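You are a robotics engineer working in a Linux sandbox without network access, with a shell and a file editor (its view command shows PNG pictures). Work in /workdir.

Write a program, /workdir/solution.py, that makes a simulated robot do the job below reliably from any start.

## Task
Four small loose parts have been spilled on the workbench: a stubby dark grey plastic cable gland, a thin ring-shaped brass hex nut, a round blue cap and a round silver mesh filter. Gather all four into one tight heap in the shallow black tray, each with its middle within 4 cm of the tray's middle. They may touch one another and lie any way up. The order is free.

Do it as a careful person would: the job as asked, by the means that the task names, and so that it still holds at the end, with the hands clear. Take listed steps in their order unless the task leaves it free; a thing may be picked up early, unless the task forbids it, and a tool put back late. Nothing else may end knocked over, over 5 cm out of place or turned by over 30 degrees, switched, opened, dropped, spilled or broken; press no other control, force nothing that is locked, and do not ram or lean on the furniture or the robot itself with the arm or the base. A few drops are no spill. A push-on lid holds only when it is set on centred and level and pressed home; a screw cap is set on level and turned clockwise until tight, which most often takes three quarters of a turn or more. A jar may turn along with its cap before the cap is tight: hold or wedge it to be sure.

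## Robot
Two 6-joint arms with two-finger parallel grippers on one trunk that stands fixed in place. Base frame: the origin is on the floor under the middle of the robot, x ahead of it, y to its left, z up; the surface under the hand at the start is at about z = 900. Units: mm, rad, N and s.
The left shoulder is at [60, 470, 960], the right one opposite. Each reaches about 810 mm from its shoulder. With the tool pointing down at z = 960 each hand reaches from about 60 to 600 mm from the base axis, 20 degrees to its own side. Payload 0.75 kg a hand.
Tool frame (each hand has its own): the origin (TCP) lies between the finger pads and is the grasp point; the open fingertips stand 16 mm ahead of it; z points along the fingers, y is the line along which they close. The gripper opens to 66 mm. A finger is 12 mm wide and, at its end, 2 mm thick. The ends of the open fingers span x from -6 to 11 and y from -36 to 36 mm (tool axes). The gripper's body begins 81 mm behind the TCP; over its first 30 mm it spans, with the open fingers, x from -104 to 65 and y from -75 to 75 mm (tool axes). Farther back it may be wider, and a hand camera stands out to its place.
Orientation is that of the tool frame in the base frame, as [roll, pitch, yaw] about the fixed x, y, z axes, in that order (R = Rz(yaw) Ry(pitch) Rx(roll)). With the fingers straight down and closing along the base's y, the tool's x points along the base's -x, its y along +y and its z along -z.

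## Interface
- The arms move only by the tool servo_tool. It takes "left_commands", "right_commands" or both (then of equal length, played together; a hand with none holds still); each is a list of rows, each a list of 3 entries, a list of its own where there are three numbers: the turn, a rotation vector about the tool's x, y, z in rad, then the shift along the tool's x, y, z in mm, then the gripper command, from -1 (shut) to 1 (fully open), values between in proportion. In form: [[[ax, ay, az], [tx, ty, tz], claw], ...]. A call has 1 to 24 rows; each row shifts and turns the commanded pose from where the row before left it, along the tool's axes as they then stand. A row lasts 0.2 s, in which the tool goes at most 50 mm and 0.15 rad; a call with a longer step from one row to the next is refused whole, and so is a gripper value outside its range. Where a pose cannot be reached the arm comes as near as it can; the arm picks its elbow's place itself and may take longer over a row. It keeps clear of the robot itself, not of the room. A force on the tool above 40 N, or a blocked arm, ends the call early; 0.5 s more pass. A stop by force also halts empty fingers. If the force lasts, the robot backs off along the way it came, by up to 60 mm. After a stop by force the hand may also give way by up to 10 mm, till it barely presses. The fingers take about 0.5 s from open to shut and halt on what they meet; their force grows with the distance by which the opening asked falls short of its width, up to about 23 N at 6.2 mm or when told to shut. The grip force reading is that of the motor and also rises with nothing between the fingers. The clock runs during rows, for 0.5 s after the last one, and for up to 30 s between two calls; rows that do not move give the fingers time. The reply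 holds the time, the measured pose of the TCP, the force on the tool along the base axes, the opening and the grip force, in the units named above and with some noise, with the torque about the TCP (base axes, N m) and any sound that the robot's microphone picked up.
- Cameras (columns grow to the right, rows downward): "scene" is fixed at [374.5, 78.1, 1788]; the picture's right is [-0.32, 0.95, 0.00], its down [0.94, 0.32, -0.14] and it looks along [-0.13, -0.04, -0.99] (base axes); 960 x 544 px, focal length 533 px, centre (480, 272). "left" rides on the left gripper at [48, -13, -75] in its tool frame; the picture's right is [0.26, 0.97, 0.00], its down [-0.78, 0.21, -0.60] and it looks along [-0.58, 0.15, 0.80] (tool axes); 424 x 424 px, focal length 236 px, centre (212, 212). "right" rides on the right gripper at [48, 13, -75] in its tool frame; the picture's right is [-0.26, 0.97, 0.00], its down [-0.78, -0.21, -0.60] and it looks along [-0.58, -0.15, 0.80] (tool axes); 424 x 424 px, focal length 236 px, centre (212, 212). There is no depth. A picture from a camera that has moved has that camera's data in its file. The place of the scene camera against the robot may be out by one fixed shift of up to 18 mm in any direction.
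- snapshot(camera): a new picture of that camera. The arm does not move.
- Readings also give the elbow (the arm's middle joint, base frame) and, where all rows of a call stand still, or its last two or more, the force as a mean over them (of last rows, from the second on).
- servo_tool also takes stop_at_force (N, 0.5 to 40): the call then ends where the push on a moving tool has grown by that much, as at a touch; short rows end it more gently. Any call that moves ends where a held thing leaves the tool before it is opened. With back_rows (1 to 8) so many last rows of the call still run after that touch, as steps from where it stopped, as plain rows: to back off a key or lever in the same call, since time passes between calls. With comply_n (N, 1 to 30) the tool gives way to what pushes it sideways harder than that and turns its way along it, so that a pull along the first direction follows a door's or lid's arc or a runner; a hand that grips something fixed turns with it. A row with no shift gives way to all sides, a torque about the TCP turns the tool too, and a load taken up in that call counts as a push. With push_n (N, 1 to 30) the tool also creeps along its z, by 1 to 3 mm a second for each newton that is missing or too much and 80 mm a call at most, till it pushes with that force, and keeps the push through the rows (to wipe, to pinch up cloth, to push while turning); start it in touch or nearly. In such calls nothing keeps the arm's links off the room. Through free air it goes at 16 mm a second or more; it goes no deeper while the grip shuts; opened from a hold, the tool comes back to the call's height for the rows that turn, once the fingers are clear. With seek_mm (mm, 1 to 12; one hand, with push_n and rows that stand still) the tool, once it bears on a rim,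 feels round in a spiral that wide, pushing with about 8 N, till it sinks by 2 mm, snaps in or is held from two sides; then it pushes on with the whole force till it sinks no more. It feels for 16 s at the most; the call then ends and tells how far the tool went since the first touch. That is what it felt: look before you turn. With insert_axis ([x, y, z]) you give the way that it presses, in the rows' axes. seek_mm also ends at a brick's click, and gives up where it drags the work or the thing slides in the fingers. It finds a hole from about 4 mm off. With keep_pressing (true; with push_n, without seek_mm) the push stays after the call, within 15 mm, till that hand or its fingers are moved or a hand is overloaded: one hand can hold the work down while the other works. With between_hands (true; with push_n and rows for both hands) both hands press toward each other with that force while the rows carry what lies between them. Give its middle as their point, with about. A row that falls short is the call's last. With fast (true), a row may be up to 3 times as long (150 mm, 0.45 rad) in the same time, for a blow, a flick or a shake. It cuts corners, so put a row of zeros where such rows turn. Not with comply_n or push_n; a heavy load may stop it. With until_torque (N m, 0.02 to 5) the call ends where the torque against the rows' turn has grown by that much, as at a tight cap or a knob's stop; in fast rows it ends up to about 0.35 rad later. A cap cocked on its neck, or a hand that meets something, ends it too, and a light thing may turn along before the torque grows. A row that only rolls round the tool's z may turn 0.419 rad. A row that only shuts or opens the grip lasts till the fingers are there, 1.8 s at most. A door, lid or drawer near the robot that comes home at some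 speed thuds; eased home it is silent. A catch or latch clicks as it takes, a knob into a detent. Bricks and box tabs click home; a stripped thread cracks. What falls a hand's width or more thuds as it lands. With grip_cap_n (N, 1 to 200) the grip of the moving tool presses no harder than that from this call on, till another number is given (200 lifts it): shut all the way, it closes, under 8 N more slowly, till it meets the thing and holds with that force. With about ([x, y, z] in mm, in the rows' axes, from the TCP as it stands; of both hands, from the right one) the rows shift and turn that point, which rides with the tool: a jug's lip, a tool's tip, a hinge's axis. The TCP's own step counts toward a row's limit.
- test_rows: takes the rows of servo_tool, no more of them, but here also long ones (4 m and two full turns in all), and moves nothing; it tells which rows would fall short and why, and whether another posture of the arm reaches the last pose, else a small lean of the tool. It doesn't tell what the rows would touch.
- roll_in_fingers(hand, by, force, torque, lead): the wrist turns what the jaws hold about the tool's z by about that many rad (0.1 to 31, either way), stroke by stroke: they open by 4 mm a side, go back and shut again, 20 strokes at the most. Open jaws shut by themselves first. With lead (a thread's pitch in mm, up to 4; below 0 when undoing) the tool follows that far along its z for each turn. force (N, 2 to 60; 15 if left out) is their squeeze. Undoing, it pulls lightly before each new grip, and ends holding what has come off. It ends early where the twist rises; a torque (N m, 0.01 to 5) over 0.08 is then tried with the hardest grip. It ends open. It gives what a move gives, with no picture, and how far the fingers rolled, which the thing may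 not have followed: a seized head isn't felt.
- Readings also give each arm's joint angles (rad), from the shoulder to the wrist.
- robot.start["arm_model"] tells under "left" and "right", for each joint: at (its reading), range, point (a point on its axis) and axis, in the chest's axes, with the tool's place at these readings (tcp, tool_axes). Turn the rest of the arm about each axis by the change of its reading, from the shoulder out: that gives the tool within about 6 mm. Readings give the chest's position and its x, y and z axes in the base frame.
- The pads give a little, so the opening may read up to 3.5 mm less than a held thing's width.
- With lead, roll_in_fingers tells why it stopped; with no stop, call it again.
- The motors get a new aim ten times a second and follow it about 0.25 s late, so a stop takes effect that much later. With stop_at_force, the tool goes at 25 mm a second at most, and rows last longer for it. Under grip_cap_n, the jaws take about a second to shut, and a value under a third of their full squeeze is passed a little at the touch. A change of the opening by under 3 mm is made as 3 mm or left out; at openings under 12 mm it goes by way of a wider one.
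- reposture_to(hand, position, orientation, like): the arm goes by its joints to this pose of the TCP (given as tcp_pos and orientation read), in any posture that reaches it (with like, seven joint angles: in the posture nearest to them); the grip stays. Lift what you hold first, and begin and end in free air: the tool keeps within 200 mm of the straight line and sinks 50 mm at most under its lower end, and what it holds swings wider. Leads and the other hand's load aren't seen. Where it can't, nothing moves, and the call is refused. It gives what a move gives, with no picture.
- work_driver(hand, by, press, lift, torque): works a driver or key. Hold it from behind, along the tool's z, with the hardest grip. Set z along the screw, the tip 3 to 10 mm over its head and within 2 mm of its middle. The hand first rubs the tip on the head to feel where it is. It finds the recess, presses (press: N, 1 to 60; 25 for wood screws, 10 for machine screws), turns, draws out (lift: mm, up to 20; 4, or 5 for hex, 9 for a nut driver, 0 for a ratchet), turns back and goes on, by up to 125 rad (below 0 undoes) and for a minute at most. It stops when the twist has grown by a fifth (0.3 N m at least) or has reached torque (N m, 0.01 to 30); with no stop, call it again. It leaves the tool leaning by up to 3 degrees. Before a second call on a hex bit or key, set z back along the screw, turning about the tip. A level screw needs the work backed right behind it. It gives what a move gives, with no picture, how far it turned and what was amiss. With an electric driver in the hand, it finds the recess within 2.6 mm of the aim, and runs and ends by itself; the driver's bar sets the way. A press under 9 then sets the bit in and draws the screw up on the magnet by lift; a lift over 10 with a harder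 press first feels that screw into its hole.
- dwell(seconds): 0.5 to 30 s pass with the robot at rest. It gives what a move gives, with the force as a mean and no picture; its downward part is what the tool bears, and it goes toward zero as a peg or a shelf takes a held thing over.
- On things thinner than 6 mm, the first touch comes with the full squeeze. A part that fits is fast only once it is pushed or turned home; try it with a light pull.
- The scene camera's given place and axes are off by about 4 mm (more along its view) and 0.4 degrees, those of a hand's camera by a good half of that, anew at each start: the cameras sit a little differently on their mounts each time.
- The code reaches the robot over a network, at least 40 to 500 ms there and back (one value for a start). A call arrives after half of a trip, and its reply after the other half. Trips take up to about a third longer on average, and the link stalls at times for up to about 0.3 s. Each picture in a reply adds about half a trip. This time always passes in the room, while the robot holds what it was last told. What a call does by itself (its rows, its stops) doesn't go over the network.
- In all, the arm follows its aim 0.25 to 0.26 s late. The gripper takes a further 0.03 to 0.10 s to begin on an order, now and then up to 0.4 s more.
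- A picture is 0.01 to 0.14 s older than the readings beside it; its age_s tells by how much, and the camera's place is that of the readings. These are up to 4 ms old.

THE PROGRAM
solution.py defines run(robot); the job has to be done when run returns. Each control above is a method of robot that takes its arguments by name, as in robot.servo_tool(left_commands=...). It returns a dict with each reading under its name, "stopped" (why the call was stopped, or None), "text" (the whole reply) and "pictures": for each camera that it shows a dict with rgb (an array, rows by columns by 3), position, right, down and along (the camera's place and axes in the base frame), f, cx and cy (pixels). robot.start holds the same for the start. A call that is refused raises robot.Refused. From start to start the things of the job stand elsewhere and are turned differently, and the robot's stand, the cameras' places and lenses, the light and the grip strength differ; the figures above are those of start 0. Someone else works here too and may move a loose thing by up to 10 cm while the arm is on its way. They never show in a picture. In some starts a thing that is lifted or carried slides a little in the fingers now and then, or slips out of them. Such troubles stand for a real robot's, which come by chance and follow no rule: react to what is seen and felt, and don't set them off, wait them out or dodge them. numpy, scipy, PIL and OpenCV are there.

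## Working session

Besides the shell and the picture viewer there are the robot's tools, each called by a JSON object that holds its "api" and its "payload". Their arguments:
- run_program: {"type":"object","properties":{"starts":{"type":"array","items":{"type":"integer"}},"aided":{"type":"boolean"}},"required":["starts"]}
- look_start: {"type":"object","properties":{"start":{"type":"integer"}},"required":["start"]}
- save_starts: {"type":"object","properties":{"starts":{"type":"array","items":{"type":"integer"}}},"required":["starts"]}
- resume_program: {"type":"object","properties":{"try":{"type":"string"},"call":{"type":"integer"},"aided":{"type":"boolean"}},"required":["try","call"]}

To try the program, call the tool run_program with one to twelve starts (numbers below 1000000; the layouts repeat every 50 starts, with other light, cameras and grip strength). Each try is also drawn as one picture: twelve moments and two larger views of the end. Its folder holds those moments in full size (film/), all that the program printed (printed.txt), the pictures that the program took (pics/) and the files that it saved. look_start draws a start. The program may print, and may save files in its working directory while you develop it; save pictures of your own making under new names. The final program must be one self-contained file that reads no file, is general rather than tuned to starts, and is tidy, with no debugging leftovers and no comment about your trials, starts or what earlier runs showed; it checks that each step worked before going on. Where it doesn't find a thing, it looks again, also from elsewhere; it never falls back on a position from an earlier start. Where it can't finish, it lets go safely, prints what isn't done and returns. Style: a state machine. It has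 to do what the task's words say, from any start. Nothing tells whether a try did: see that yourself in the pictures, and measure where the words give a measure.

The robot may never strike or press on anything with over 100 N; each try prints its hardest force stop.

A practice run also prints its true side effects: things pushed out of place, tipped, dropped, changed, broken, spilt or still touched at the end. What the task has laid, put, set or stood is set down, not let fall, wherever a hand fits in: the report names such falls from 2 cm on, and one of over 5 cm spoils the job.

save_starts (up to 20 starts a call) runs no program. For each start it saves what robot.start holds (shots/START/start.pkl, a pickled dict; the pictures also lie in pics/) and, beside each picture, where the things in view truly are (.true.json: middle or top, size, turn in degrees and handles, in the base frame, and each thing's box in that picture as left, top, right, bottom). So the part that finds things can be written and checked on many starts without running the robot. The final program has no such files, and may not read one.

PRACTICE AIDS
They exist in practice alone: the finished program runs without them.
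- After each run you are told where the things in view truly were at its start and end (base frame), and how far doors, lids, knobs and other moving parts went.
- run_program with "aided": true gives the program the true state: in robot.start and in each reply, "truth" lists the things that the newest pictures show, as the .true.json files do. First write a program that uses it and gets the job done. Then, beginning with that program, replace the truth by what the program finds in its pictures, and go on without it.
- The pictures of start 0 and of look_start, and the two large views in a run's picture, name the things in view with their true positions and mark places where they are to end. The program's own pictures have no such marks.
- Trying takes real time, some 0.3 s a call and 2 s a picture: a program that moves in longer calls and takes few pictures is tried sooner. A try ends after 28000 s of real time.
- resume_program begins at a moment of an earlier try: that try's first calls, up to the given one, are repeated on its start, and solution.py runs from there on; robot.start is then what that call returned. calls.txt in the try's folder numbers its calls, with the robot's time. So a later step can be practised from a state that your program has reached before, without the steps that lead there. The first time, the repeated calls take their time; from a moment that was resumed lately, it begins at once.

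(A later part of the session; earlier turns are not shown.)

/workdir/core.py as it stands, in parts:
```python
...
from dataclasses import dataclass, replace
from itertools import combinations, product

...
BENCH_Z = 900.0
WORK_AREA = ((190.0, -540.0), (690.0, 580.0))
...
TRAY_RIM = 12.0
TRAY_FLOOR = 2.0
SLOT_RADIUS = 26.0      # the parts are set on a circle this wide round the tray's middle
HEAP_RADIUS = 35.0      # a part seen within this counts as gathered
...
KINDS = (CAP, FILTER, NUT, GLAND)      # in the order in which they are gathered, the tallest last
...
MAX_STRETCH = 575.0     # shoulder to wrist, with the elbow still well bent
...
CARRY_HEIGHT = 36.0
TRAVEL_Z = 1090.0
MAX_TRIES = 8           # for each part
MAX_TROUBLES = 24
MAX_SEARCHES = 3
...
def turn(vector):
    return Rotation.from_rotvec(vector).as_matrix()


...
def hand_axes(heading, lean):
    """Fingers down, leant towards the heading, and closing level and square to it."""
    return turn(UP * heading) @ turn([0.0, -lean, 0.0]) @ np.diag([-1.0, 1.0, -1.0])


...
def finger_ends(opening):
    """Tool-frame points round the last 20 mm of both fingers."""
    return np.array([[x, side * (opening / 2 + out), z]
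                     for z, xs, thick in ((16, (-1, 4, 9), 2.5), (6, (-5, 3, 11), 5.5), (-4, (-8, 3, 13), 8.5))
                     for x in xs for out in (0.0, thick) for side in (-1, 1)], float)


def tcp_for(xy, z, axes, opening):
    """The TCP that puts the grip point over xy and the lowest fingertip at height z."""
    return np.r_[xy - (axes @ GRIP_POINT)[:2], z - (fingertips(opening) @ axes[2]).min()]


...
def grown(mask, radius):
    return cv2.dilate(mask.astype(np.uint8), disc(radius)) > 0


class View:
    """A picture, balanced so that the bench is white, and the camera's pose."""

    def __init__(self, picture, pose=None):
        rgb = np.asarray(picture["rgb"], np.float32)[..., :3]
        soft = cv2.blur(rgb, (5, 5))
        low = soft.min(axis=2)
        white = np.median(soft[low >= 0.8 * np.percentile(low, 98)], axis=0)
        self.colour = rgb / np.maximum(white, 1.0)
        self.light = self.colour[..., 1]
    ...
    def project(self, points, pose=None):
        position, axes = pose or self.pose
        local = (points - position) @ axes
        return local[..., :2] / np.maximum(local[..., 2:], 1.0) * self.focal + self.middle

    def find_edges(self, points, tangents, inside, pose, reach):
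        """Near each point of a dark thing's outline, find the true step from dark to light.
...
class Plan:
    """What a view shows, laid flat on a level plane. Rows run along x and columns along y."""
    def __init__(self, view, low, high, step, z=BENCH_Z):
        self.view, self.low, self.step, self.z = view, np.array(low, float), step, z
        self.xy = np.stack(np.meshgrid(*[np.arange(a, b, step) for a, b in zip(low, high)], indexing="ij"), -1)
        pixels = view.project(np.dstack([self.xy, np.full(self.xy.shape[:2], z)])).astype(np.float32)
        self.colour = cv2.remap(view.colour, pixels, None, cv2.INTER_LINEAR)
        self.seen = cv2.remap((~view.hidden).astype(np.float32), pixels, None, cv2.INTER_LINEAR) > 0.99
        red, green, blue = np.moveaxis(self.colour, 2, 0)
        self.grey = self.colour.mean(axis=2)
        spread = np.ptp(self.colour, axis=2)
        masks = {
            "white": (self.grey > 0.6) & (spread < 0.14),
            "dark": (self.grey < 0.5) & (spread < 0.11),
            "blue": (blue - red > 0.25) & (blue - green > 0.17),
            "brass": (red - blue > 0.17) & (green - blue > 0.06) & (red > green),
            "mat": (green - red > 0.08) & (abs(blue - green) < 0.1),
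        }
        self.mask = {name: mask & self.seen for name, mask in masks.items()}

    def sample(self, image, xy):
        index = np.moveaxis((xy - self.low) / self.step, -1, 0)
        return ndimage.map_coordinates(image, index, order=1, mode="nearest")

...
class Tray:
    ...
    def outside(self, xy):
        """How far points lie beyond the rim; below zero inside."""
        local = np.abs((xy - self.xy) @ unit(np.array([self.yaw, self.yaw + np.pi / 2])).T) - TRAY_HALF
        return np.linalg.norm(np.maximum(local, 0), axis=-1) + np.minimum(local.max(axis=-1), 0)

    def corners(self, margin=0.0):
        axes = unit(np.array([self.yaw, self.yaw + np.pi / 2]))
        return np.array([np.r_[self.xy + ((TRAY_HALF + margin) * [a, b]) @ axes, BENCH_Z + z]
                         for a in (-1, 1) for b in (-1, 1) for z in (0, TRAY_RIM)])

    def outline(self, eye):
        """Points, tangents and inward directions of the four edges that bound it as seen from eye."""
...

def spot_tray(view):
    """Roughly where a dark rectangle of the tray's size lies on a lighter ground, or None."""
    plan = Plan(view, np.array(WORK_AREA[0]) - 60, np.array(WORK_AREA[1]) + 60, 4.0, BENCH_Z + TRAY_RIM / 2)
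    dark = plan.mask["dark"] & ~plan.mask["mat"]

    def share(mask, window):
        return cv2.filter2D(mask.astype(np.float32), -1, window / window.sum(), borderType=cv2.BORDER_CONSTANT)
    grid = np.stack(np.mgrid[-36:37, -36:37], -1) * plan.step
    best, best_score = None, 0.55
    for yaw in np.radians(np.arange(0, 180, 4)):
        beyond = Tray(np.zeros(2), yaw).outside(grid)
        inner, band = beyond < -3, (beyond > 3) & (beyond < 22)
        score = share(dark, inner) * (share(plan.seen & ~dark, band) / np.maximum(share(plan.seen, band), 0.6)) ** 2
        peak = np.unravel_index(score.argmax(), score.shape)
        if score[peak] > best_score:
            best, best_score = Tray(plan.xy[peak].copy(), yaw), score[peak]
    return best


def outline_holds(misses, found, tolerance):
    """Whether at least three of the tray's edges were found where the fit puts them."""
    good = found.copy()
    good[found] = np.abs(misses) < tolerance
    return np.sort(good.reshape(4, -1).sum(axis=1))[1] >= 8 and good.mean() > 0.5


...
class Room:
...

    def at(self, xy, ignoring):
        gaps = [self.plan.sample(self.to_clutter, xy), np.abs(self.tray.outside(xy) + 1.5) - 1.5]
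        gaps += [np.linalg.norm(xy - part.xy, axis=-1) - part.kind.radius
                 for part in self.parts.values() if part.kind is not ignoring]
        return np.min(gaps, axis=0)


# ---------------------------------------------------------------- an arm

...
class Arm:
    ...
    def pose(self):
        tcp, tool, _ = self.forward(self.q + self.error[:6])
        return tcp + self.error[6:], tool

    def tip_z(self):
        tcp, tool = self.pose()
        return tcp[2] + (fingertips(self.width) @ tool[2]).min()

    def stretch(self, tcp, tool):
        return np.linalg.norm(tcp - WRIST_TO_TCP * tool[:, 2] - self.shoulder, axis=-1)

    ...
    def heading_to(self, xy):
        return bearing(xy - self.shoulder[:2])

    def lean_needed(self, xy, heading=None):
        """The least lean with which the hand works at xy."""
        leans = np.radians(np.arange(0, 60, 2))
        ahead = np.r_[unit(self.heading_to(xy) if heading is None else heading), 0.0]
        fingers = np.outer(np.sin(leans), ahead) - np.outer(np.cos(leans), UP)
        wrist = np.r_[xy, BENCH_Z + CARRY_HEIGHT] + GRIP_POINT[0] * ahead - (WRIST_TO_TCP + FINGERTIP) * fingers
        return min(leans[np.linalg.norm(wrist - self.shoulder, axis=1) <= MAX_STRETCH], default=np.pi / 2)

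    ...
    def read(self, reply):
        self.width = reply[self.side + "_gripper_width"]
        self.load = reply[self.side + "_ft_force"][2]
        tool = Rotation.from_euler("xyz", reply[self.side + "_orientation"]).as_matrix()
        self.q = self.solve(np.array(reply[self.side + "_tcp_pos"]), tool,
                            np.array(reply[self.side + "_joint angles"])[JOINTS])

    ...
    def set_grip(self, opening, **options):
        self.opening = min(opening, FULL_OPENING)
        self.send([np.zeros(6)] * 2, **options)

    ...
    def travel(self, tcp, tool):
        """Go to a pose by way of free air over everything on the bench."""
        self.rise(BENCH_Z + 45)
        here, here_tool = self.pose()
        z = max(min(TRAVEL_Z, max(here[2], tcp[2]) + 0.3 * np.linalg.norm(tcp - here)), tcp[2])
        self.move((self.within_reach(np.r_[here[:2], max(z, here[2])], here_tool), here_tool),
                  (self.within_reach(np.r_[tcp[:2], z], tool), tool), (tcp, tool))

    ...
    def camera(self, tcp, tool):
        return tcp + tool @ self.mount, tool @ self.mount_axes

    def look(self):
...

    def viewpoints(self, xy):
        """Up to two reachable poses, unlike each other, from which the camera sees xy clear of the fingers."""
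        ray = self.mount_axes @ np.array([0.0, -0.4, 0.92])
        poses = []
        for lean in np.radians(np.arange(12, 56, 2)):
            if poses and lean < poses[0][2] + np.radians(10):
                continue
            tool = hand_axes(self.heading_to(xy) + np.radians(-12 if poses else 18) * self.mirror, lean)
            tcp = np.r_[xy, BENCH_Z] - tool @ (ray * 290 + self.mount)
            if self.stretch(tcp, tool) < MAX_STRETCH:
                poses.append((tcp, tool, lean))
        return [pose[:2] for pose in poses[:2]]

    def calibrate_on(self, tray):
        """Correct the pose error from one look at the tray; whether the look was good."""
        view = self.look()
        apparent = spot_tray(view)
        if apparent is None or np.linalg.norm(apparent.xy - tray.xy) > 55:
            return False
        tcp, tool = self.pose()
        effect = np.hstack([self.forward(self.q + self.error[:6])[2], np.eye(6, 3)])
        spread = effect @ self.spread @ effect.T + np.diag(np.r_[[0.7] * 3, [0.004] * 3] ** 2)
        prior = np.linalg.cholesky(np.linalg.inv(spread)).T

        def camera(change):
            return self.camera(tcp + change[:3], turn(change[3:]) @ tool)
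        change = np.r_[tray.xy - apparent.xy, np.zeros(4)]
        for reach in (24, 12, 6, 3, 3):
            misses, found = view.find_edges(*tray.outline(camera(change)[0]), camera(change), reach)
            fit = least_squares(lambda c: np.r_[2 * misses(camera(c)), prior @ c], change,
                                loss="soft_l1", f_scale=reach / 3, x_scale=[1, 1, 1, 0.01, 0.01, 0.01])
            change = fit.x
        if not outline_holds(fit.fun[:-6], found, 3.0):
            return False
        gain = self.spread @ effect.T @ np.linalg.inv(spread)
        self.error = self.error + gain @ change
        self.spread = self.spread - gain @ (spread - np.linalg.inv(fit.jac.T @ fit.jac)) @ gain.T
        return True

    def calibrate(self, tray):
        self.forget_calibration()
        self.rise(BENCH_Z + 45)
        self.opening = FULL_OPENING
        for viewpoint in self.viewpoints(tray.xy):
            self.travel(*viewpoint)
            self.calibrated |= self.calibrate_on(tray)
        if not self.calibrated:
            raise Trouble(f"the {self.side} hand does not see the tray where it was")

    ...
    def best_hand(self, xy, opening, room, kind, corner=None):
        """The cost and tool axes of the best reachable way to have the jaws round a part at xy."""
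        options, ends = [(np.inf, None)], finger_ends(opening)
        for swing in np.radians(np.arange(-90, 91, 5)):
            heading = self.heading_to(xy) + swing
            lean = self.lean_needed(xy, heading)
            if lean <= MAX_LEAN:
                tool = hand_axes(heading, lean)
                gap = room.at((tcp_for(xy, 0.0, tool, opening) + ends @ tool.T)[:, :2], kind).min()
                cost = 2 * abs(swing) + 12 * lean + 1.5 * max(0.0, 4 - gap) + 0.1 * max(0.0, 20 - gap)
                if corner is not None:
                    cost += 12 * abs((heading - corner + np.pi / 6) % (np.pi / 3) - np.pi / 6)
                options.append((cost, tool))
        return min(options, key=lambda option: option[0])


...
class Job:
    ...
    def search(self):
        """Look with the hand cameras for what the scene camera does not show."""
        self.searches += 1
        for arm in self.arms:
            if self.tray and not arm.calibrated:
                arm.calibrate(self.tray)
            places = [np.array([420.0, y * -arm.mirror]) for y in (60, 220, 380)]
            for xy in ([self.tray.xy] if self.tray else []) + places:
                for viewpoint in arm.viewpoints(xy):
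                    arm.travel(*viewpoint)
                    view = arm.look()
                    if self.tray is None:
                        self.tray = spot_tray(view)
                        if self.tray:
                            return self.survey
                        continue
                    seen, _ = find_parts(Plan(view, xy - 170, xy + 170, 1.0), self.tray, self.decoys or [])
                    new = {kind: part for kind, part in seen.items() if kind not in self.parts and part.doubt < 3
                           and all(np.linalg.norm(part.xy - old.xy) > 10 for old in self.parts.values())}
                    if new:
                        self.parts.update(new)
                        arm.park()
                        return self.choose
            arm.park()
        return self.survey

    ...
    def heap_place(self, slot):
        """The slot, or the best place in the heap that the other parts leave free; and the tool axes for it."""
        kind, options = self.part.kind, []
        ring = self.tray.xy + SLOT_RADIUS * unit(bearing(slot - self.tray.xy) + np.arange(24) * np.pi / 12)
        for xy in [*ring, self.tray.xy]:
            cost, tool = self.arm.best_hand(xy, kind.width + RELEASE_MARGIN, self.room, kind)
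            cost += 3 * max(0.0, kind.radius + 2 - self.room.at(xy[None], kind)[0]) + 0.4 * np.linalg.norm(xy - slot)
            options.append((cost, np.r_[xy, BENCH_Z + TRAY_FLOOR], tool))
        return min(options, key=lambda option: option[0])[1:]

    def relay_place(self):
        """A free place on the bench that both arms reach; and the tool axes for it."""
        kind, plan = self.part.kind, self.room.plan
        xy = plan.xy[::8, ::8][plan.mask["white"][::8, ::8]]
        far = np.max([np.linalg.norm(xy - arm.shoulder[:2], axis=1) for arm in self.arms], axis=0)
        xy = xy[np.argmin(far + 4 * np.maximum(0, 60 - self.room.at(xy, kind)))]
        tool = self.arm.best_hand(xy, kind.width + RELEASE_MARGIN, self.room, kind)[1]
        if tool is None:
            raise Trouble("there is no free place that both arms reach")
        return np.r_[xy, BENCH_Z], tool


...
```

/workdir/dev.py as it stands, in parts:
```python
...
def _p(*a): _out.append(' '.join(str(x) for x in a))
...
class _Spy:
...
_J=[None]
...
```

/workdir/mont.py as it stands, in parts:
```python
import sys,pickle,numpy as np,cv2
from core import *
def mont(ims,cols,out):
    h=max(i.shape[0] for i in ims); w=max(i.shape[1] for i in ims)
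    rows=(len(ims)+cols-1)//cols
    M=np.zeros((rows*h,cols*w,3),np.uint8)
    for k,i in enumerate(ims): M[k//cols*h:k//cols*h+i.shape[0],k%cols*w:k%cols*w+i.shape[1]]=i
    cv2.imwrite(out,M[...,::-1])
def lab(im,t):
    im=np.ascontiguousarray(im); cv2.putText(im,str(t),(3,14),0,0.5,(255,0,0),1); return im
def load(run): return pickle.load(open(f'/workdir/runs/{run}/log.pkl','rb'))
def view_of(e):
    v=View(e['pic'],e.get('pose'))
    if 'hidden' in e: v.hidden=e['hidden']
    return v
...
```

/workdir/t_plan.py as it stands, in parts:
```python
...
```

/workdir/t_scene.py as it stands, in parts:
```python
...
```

View /workdir/pics/m.png

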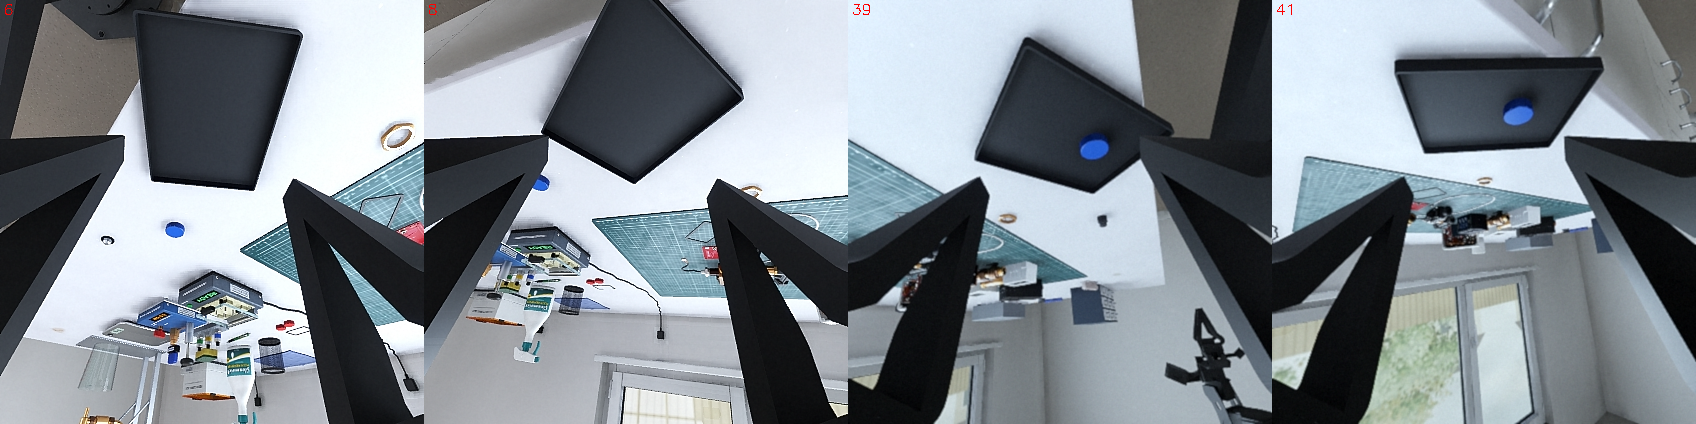

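```bash
cd /workdir && cat > t_spot.py <<'E'
import sys
from mont import *
def spot_dbg(view):
    plan = Plan(view, np.array(WORK_AREA[0]) - 60, np.array(WORK_AREA[1]) + 60, 4.0, BENCH_Z + TRAY_RIM / 2)
    dark = plan.mask["dark"] & ~plan.mask["mat"]
    def share(mask, window):
        return cv2.filter2D(mask.astype(np.float32), -1, window / window.sum(), borderType=cv2.BORDER_CONSTANT)
    grid = np.stack(np.mgrid[-36:37, -36:37], -1) * plan.step
    best, best_score = None, 0.
    for yaw in np.radians(np.arange(0, 180, 4)):
        beyond = Tray(np.zeros(2), yaw).outside(grid)
        inner, band = beyond < -3, (beyond > 3) & (beyond < 22)
        a=share(dark, inner); b=share(plan.seen & ~dark, band) / np.maximum(share(plan.seen, band), 0.6)
        score = a*b** 2
        peak = np.unravel_index(score.argmax(), score.shape)
        if score[peak] > best_score:
            best, best_score,ab = Tray(plan.xy[peak].copy(), yaw), score[peak],(a[peak],b[peak])
    return plan,dark,best,best_score,ab
if __name__=='__main__':
    L={e['n']:e for e in load(sys.argv[1])}; ims=[]
    for n in map(int,sys.argv[2:]):
        e=L[n]; plan,dark,best,s,ab=spot_dbg(view_of(e)); print(n,best,s,ab)
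        im=np.uint8(np.clip(plan.colour*200,0,255)); m=im.copy(); m[dark]=(255,0,0)
        ims+= [cv2.resize(np.vstack([im,m]),None,fx=2,fy=2)]
    mont(ims,2,'pics/m.png')
E
python3 t_spot.py 008_start27 39 41
```

```text
39 Tray(xy=array([418., 156.]), yaw=np.float64(0.5585053606381855)) 0.5177585 (np.float32(0.8460462), np.float32(0.78228784))
41 Tray(xy=array([410., 136.]), yaw=np.float64(0.5585053606381855)) 0.5253176 (np.float32(0.7704689), np.float32(0.8257212))
```

View /workdir/pics/m.png

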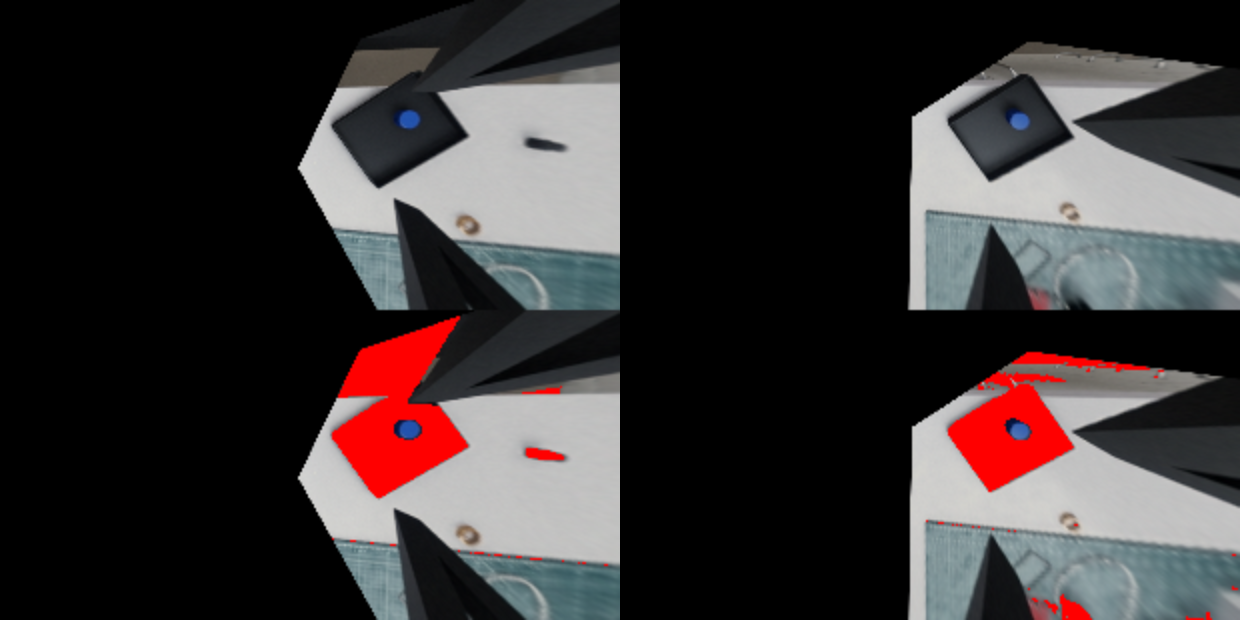

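```bash
cd /workdir && cp core.py core_v2.py && python3 - <<'E'
import re
s=open('core.py').read()
old=s[s.index("        red, green, blue = np.moveaxis(self.colour, 2, 0)"):s.index("    def sample(self, image, xy):")]
s=s.replace(old,'''        self.grey = self.colour.mean(axis=2)
        self.mask = colour_masks(self.colour, self.seen)

''')
s=s.replace('''class View:
    """A picture''','''def colour_masks(colour, seen):
    red, green, blue = np.moveaxis(colour, 2, 0)
    grey, spread = colour.mean(axis=2), np.ptp(colour, axis=2)
    masks = {
        "white": (grey > 0.6) & (spread < 0.14),
        "dark": (grey < 0.5) & (spread < 0.11),
        "blue": (blue - red > 0.25) & (blue - green > 0.17),
        "brass": (red - blue > 0.17) & (green - blue > 0.06) & (red > green),
        "mat": (green - red > 0.08) & (abs(blue - green) < 0.1),
    }
    return {name: mask & seen for name, mask in masks.items()}


class View:
    """A picture''')
old=s[s.index("def spot_tray(view):"):s.index("def outline_holds(")]
s=s.replace(old,'''def tray_likeness(masks, seen, inner, band):
    """For each place, how dark it is inside a shape and how light in a band round it, from 0 to 1."""
    def share(mask, window):
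        return cv2.filter2D(np.float32(mask), -1, window / window.sum(), borderType=cv2.BORDER_CONSTANT)
    dark = masks["dark"] & ~masks["mat"]
    return (share(dark, inner) / np.maximum(share(seen, inner), 0.85)
            * (share(seen & ~dark, band) / np.maximum(share(seen, band), 0.6)) ** 2)


def spot_tray(view):
    """Roughly where a dark rectangle of the tray's size lies on a lighter ground, or None."""
    plan = Plan(view, np.array(WORK_AREA[0]) - 60, np.array(WORK_AREA[1]) + 60, 4.0, BENCH_Z + TRAY_RIM / 2)
    grid = np.stack(np.mgrid[-36:37, -36:37], -1) * plan.step
    best, best_score = None, 0.55
    for yaw in np.radians(np.arange(0, 180, 4)):
        beyond = Tray(np.zeros(2), yaw).outside(grid)
        score = tray_likeness(plan.mask, plan.seen, beyond < -3, (beyond > 3) & (beyond < 22))
        peak = np.unravel_index(score.argmax(), score.shape)
        if score[peak] > best_score:
            best, best_score = Tray(plan.xy[peak].copy(), yaw), score[peak]
    return best


def tray_pixel(view, tray):
    """Where the middle of a known tray shows in a view whose pose is some degrees off, or None."""
    expected = view.project(np.r_[tray.xy, BENCH_Z])
    shape = np.zeros((401, 401), np.uint8)
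    cv2.fillConvexPoly(shape, cv2.convexHull(np.int32(view.project(tray.corners()) - expected + 200.5)), 1)
    score = tray_likeness(colour_masks(cv2.blur(view.colour, (3, 3)), ~view.hidden), ~view.hidden,
                          ~grown(shape == 0, 4), grown(shape, 18) & ~grown(shape, 4))
    pixels = np.moveaxis(np.indices(score.shape)[::-1], 0, -1)
    near = np.linalg.norm(pixels - expected, axis=-1) < 55
    return pixels[near][score[near].argmax()] if near.any() and score[near].max() > 0.4 else None


''')
old=s[s.index("    def viewpoints(self, xy):"):s.index("        tcp, tool = self.pose()\n        effect")]
s=s.replace(old,'''    def viewpoints(self, xy):
        """Reachable poses, unlike each other, from which the camera sees xy clear of the fingers."""
        ray = self.mount_axes @ np.array([0.0, -0.4, 0.92])
        for swing, distance, least_lean in VIEWPOINTS:
            for lean in np.radians(np.arange(least_lean, 56, 2)):
                tool = hand_axes(self.heading_to(xy) + np.radians(swing) * self.mirror, lean)
                tcp = np.r_[xy, BENCH_Z] - tool @ (ray * distance + self.mount)
                if self.stretch(tcp, tool) < MAX_STRETCH:
                    yield tcp, tool
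                    break

    def calibrate_on(self, tray):
        """Correct the pose error from one look at the tray; whether the look was good."""
        view = self.look()
        pixel = tray_pixel(view, tray)
        if pixel is None:
            return False
''')
s=s.replace('''        change = np.r_[tray.xy - apparent.xy, np.zeros(4)]
        for reach in (24, 12, 6, 3, 3):
            misses, found = view.find_edges(*tray.outline(camera(change)[0]), camera(change), reach)
            fit = least_squares(lambda c: np.r_[2 * misses(camera(c)), prior @ c], change,
                                loss="soft_l1", f_scale=reach / 3, x_scale=[1, 1, 1, 0.01, 0.01, 0.01])
''','''        middle, scale = np.r_[tray.xy, BENCH_Z], [1, 1, 1, 0.01, 0.01, 0.01]
        change = least_squares(lambda c: np.r_[(view.project(middle, camera(c)) - pixel) / 3, prior @ c],
                               np.zeros(6), x_scale=scale).x
        for reach in (20, 12, 6, 3, 3):
            misses, found = view.find_edges(*tray.outline(camera(change)[0]), camera(change), reach)
            fit = least_squares(lambda c: np.r_[2 * misses(camera(c)), prior @ c], change,
                                loss="soft_l1", f_scale=reach / 3, x_scale=scale)
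''')
s=s.replace('''        for viewpoint in self.viewpoints(tray.xy):
            self.travel(*viewpoint)
            self.calibrated |= self.calibrate_on(tray)
        if not self.calibrated:
''','''        good_looks = 0
        for viewpoint in self.viewpoints(tray.xy):
            self.travel(*viewpoint)
            good_looks += self.calibrate_on(tray)
            if good_looks == 2:
                break
        self.calibrated = good_looks > 0
        if not self.calibrated:
''')
s=s.replace('''TRAVEL_Z = 1090.0
''','''TRAVEL_Z = 1090.0
VIEWPOINTS = ((18, 290, 12), (-12, 290, 22), (3, 330, 16), (-24, 270, 12))      # swing, distance, least lean
''')
s=s.replace("for viewpoint in arm.viewpoints(xy):\n                    arm.travel","for viewpoint in islice(arm.viewpoints(xy), 2):\n                    arm.travel")
s=s.replace("from itertools import combinations, product","from itertools import combinations, islice, product")
open('core.py','w').write(s)
E
cat t_cal.py; ls shots | head -50 | tr '\n' ' '
```

```text
import pickle,sys,time
from core import *
for run_ in ('005_start3','005_start12','005_start2'):
    L=pickle.load(open(f'runs/{run_}/log.pkl','rb'))
    class R:
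        start=L[0][4]; Refused=KeyError
        def snapshot(s,camera): return s.r
    r=R()
    sc=[x for x in L if x[1]=='scene'][0][4]
    tray=find_tray(View(sc['pictures']['scene']))
    for side in('right','left'):
        a=Arm(r,side); n=0
        for x,y in zip(L,L[1:]):
            if x[0]=='view' and x[1]==side and n<4:
                n+=1; a.read(x[4]); r.r=y[4]; t0=time.time(); p0=a.pose()[0]
                ok=a.calibrate_on(tray)
                print(run_,side,ok,np.degrees(a.error[:6]).round(1),a.error[6:].round(1),(a.pose()[0]-p0).round(1),(a.mount-a.stated_mount).round(1),'%.1fs'%(time.time()-t0))
    j=Job(r); j.tray=tray; pl=Plan(View(sc['pictures']['scene']),*WORK_AREA,1.0); t0=time.time(); j.parts=find_parts(pl,tray,[])[0]; j.room=Room(pl,tray,j.parts); print(time.time()-t0); j.choose(); print(j.goal[0],j.arm.side,time.time()-t0)
0 1 10 11 12 13 14 15 16 17 18 19 2 20 21 22 23 24 25 26 27 28 29 3 4 5 6 7 8 9 
```

```bash
cd /workdir && cat > t_cal2.py <<'E'
import glob,re,sys
from mont import *
rng=np.random.default_rng(0)
def fitit(v,tray,tcp):
    pixel=tray_pixel(v,tray)
    if pixel is None: return None,'nopix'
    pos,ax=v.pose; prior=np.diag(1/np.r_[14,14,8,.06,.06,.06])
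    cam=lambda c:(tcp+c[:3]+turn(c[3:])@(pos-tcp),turn(c[3:])@ax)
    middle, scale = np.r_[tray.xy, BENCH_Z], [1, 1, 1, 0.01, 0.01, 0.01]
    change = least_squares(lambda c: np.r_[(v.project(middle, cam(c)) - pixel) / 3, prior @ c], np.zeros(6), x_scale=scale).x
    for reach in (20,12,6,3,3):
        misses,found=v.find_edges(*tray.outline(cam(change)[0]),cam(change),reach)
        fit=least_squares(lambda c:np.r_[2*misses(cam(c)),prior@c],change,loss='soft_l1',f_scale=reach/3,x_scale=scale); change=fit.x
    if not outline_holds(fit.fun[:-6],found,3.0): return None,'nohold'
    return cam(change),'ok'
tot=bad=0
for d in sorted(glob.glob('runs/'+sys.argv[1])):
    try: txt=open(d+'/dev.txt').read()
    except: continue
    ns=[int(x) for x in re.findall(r'calib (\d+) ',txt)][:6]
    L={e['n']:e for e in load(d[5:])}; out=[]
    for n in ns:
        e=L[n]; v=view_of(e); tray=Tray(**e['tray']); tcp=e['hand'][0]
        ref,why=fitit(v,tray,tcp)
        if ref is None: out.append('%d:%s'%(n,why)); continue
        res=''
        for k in range(6):
            r=turn(rng.normal(size=3)*np.radians(3)); t=rng.normal(size=3)*[7,7,5]
            v.pose=(tcp+t+r@(ref[0]-tcp),r@ref[1])
            p,why=fitit(v,tray,tcp+t); tot+=1
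            if p is None: res+=why[2]; bad+=1
            else:
                dd=np.linalg.norm(p[0]-ref[0]); res+='.' if dd<4 else '[%.0f]'%dd
        out.append('%d:%s'%(n,res))
    print(d[5:],' '.join(out))
print(bad,tot)
E
python3 t_cal2.py '00[678]*'; python3 t_scene.py | tail -8
```

```text
006_start0 7:...... 9:...... 39:...... 41:......
006_start1 7:...... 9:...... 36:...... 38:......
007_start11 6:...... 8:......
007_start17 7:...... 9:...... 67:...... 69:......
007_start2 7:...... 9:...... 64:...... 66:......
007_start3 7:...... 9:...... 64:...... 66:......
007_start4 6:...... 8:...... 36:...... 38:......
007_start5 7:...... 9:......
007_start6 6:...... 8:..p... 68:...... 70:......
007_start7 6:...... 8:...... 61:...... 63:......
008_start19 6:...... 8:......
008_start21 6:...... 8:......
008_start25 7:...... 9:...... 69:...... 71:......
008_start26 6:...... 8:...... 37:...... 39:......
008_start27 6:...... 8:...... 39:...... 41:...... 47:...... 49:......
008_start4 6:...... 8:...... 39:...... 41:......
008_start5 6:...... 8:...... 36:...... 38:......
008_start6 5:...... 7:...... 62:...... 64:......
1 396
22 tray [ 3.  -7.7] -0.4 | -0,-1:1.2 | -0,-2:1.2 95,145:4.1 | 1,3:1.1 | -0,3:1.3 -118,-321:5.4 0.7s
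23 tray [-7.6 -5.2] 0.0 | -1,-1:0.6 | -0,-1:0.5 | -0,-0:1.0 | -0,0:1.2 0.6s
24 tray [-7.8 -7.7] -0.1 | -1,-0:0.5 |  | 0,0:1.0 | 0,0:1.3 0.6s
25 tray [  4.5 -11. ] -0.6 | -2,-2:0.6 | -2,-2:1.3 | 1,1:1.0 | -1,2:1.4 0.6s
26 tray [0. 0.] None | -4,-12:0.9 | -4,-12:0.9 | -3,-6:1.1 | -3,-6:1.4 269,-43:4.5 0.6s
27 tray [-6.5  1.9] -0.2 | 0,-2:0.8 | -1,-3:0.5 | 2,2:1.2 | 0,3:1.1 -13,-518:5.3 0.6s
28 tray [ -7.5 -10.3] 0.0 | -1,-2:0.5 | -0,-3:1.0 -128,316:5.9 | 0,3:1.1 | -2,1:1.8 0.7s
29 tray [-6.2  0.2] 0.0 | -3,-1:0.6 | -2,1:0.7 47,53:5.9 | 2,4:1.1 | -1,1:1.4 -49,-51:5.3 0.6s
```

```bash
cd /workdir && for r in 008_start6 008_start25 008_start21; do echo == $r; grep -E "SURVEY|CHOOSE|!!|touch|calib|grip|ease" runs/$r/dev.txt | cut -c1-170 | grep -v SURVEY; done; cat runs/008_*/dev.txt | grep " mv " | python3 -c "
import sys,re,numpy as np
F=[eval(re.search(r'F (\[.*?\])',l).group(1)) for l in sys.stdin]
n=np.linalg.norm(F,axis=1); print(np.percentile(n,[50,90,99,100]))"
```

```text
== 008_start6
CHOOSE 3 t11 blue cap right pick lean 0 goal [-17.0, 20.0] lean 10 
  calib 5 right True [-0.4, -0.4, -0.2, 0.1, -0.1, -0.3] [-1.2, -5.6, 0.2] mount [-2.7, 0.0, -1.3]
  calib 7 right True [0.0, -0.9, 0.6, 0.5, -0.3, 0.2] [4.9, -8.7, -0.7] mount [-2.7, 0.1, -1.4]
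   ease tip 901.8
  touch 1.0 tip 901.8
  grip (0.0,) w 30.4 11.8 tip 902.2
   ease tip 904.4
  touch 1.5 tip 904.4
  grip (39.4,) w 39.6 0.0 tip 904.6
CHOOSE 33 t72 mesh filter right pick lean 0 goal [17.0, -20.0] lean 10 
   ease tip 901.2
  touch 1.2 tip 901.2
  grip (0.0,) w 23.2 12.7 tip 901.2
   ease tip 905.8
  touch 1.2 tip 905.8
  grip (32.2,) w 32.0 0.0 tip 905.9
CHOOSE 59 t122 brass nut left pick lean 0 goal [-20.0, -17.0] lean 40 
  calib 62 left True [-0.1, 0.3, 0.1, 1.2, 0.5, -1.0] [7.0, -2.0, 0.5] mount [3.2, 0.1, -2.4]
  calib 64 left True [-1.3, 0.7, -0.2, 1.4, 0.8, -2.1] [-2.2, -9.0, 4.4] mount [3.2, 0.1, -2.4]
   ease tip 898.4
  touch -1.9 tip 898.4
  grip (0.0,) w 30.4 12.8 tip 898.9
   ease tip 908.8
  touch 8.6 tip 908.8
  grip (39.4,) w 39.2 0.0 tip 909.7
CHOOSE 89 t186 cable gland left pick lean 0 goal [20.0, 17.0] lean 40 
   ease tip 898.2
  touch -1.7 tip 898.2
  grip (0.0,) w 18.4 12.6 tip 898.5
   ease tip 907.3
  touch 3.5 tip 907.3
  grip (27.4,) w 27.6 0.1 tip 910.2
CHOOSE 115 t239  
== 008_start25
CHOOSE 4 t9 blue cap right pick lean 0 goal [-19.0, 18.0] lean 36 
  calib 7 right True [-0.9, -0.1, 0.2, 2.1, 1.8, -3.2] [9.2, -14.0, 1.5] mount [0.3, -1.5, 2.1]
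  calib 9 right True [-1.3, 0.6, -0.3, 1.8, 1.4, -3.6] [1.8, -12.6, 3.9] mount [0.3, -1.4, 2.1]
   ease tip 898.4
  touch -2.1 tip 898.4
  grip (0.0,) w 30.0 12.6 tip 898.3
   ease tip 900.9
  touch 0.7 tip 900.9
  grip (38.6,) w 38.6 0.1 tip 901.0
CHOOSE 38 t66 mesh filter right pick lean 0 goal [19.0, -18.0] lean 36 
   ease tip 898.8
  touch -1.5 tip 898.8
  grip (0.0,) w 22.6 12.3 tip 898.9
   ease tip 904.4
  touch 0.4 tip 904.4
  grip (31.6,) w 32.0 0.0 tip 903.3
CHOOSE 66 t111 brass nut left pick lean 12 goal [-18.0, -19.0] lean 32 
  calib 69 left True [-0.0, -0.1, -0.4, 2.2, -0.5, -0.8] [8.7, -3.3, 1.3] mount [-1.4, -0.1, 1.7]
  calib 71 left True [-0.6, 0.4, -0.1, 2.0, -1.6, -1.4] [-2.0, -5.9, 5.5] mount [-1.4, -0.1, 1.7]
   ease tip 904.2
  touch 0.0 tip 904.2
  grip (0.0,) w 30.0 12.6 tip 904.4
   ease tip 905.3
  touch 3.4 tip 905.3
  grip (39.0,) w 39.0 0.0 tip 904.9
CHOOSE 99 t168 cable gland left pick lean 0 goal [18.0, 19.0] lean 34 
   ease tip 900.7
  touch -0.2 tip 900.7
  grip (0.0,) w 18.3 12.6 tip 901.2
   ease tip 905.0
  touch 3.1 tip 905.0
  grip (27.3,) w 27.3 0.1 tip 905.4
CHOOSE 126 t214  
== 008_start21
CHOOSE 4 t12 blue cap right pick lean 0 goal [-16.0, 20.0] lean 4 
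  calib 6 right True [-0.1, -0.4, -0.0, 0.9, -0.1, -2.4] [-2.6, -10.1, -0.6] mount [2.4, 0.9, -0.4]
  calib 8 right True [-0.3, -0.2, 0.1, 1.2, 0.2, -2.6] [-1.4, -8.6, 2.1] mount [2.3, 0.9, -0.4]
   ease tip 900.0
  touch 0.0 tip 900.0
  grip (0.0,) w 30.5 12.8 tip 900.1
   ease tip 902.8
  touch 0.8 tip 902.8
  grip (38.7,) w 38.9 0.0 tip 902.9
CHOOSE 34 t67 mesh filter right pick lean 0 goal [16.0, -20.0] lean 2 
   ease tip 900.1
  touch 0.2 tip 900.1
  grip (0.0,) w 22.7 12.7 tip 900.2
   ease tip 903.1
  touch 0.5 tip 903.1
  grip (31.7,) w 31.9 0.1 tip 903.1
CHOOSE 63 t117 brass nut right pick lean 28 goal [-20.0, -16.0] lean 0 
   ease tip 901.7
  touch 1.5 tip 901.7
  grip (0.0,) w 30.5 12.9 tip 902.0
   ease tip 906.9
  touch 2.4 tip 906.9
  grip (39.5,) w 39.4 0.0 tip 907.3
CHOOSE 93 t172 cable gland right pick lean 8 goal [16.0, 21.0] lean 12 
   ease tip 902.3
  touch 0.5 tip 902.3
  grip (0.0,) w 18.4 13.2 tip 903.4
   ease tip 904.9
  touch 2.4 tip 904.9
  grip (27.4,) w 27.3 0.0 tip 903.8
CHOOSE 118 t221  
[10.05733563 26.57668151 34.01120061 39.06686576]
```

```bash
cd /workdir && python3 - <<'E'
s=open('core.py').read()
old=s[s.index("    def at(self, xy, ignoring):"):s.index("# ---------------------------------------------------------------- an arm")]
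s=s.replace(old,'''    def at(self, xy, kind, in_tray):
        """The gap at each xy for handling this kind; below zero in another thing or across the rim."""
        beyond = self.tray.outside(xy)
        gaps = [self.plan.sample(self.to_clutter, xy), -beyond - TRAY_WALL if in_tray else beyond]
        gaps += [np.linalg.norm(xy - part.xy, axis=-1) - part.kind.radius
                 for part in self.parts.values() if part.kind is not kind]
        return np.min(gaps, axis=0)


''')
s=s.replace("TRAY_FLOOR = 2.0\n","TRAY_WALL = 3.0\nTRAY_FLOOR = 2.0\n")
s=s.replace("gap = room.at((tcp_for(xy, 0.0, tool, opening) + ends @ tool.T)[:, :2], kind).min()","gap = room.at((tcp_for(xy, 0.0, tool, opening) + ends @ tool.T)[:, :2], kind, in_tray).min()")
s=s.replace("options, ends = [(np.inf, None)], finger_ends(opening)","options, ends, in_tray = [(np.inf, None)], finger_ends(opening), room.tray.outside(xy) < -TRAY_WALL / 2")
s=s.replace("self.room.at(xy[None], kind)[0]","self.room.at(xy[None], kind, True)[0]")
s=s.replace("self.room.at(xy, kind)))]","self.room.at(xy, kind, False)))]")
open('core.py','w').write(s)
E
cat > mess.py <<'E'


# ======== practice scenario: scatter the parts round the rim first ========
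class Messy(Job):
    def __init__(s,r):
        super().__init__(r); s.messing=True; s.done=set()
        s.rng=np.random.default_rng(int(abs(r.start['right_tcp_pos'][0]*10+r.start['left_tcp_pos'][1]*1000)))
    def gathered(s,k): return k in s.done if s.messing else super().gathered(k)
    def heap_place(s,slot):
        if not s.messing: return super().heap_place(slot)
        for _ in range(3000):
            xy=s.tray.xy+s.rng.uniform(-120,120,2); o=s.tray.outside(xy)
            if LO<o<HI and xy[0]>340 and s.arm.lean_needed(xy)<0.5 and s.room.plan.sample(s.room.to_clutter,xy[None])[0]>25:
                return np.r_[xy,BENCH_Z],hand_axes(s.arm.heading_to(xy),max(s.arm.lean_needed(xy),s.rng.uniform(0,TILT)))
        s.done.add(s.part.kind); return super().heap_place(slot)
    def set_down(s):
        if not s.messing or s.goal[0][2]>BENCH_Z or s.tray.outside(s.goal[0][:2])>HI: return super().set_down()
        _p('DROP',s.part.kind.name,'outside %.0f'%s.tray.outside(s.goal[0][:2]))
        s.arm.set_grip(s.arm.width+20); s.done.add(s.part.kind)
        return s.survey
    def survey(s):
        if s.messing and len(s.done)==4:
            s.messing=False; s.tries=dict.fromkeys(KINDS,0); _p('MESS DONE',s.robot.n+1)
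        return super().survey()
def run(robot):
    try:
        _J[0]=Messy(_Spy(robot)); _J[0].run()
    finally:
        open('dev.txt','w').write('\n'.join(_out)+'\n')
        _pk.dump(_LOG,open('log.pkl','wb'))
E
cat > mkmess.sh <<'E'
#!/bin/sh
cd /workdir; (cat core.py dev.py mess.py; echo "LO,HI,TILT=$1,$2,$3") > solution.py
E
chmod +x mkmess.sh; ./mkmess.sh -22 16 0.7; python3 -c "import solution"; python3 t_plan.py | tail -4
```

```text
Traceback (most recent call last):
  File "/workdir/t_plan.py", line 9, in <module>
    o='%2d %s %s'%(i,j.tray.xy,[len(a.viewpoints(j.tray.xy)) for a in j.arms])
                                ~~~^^^^^^^^^^^^^^^^^^^^^^^^^
TypeError: object of type 'generator' has no len()
```

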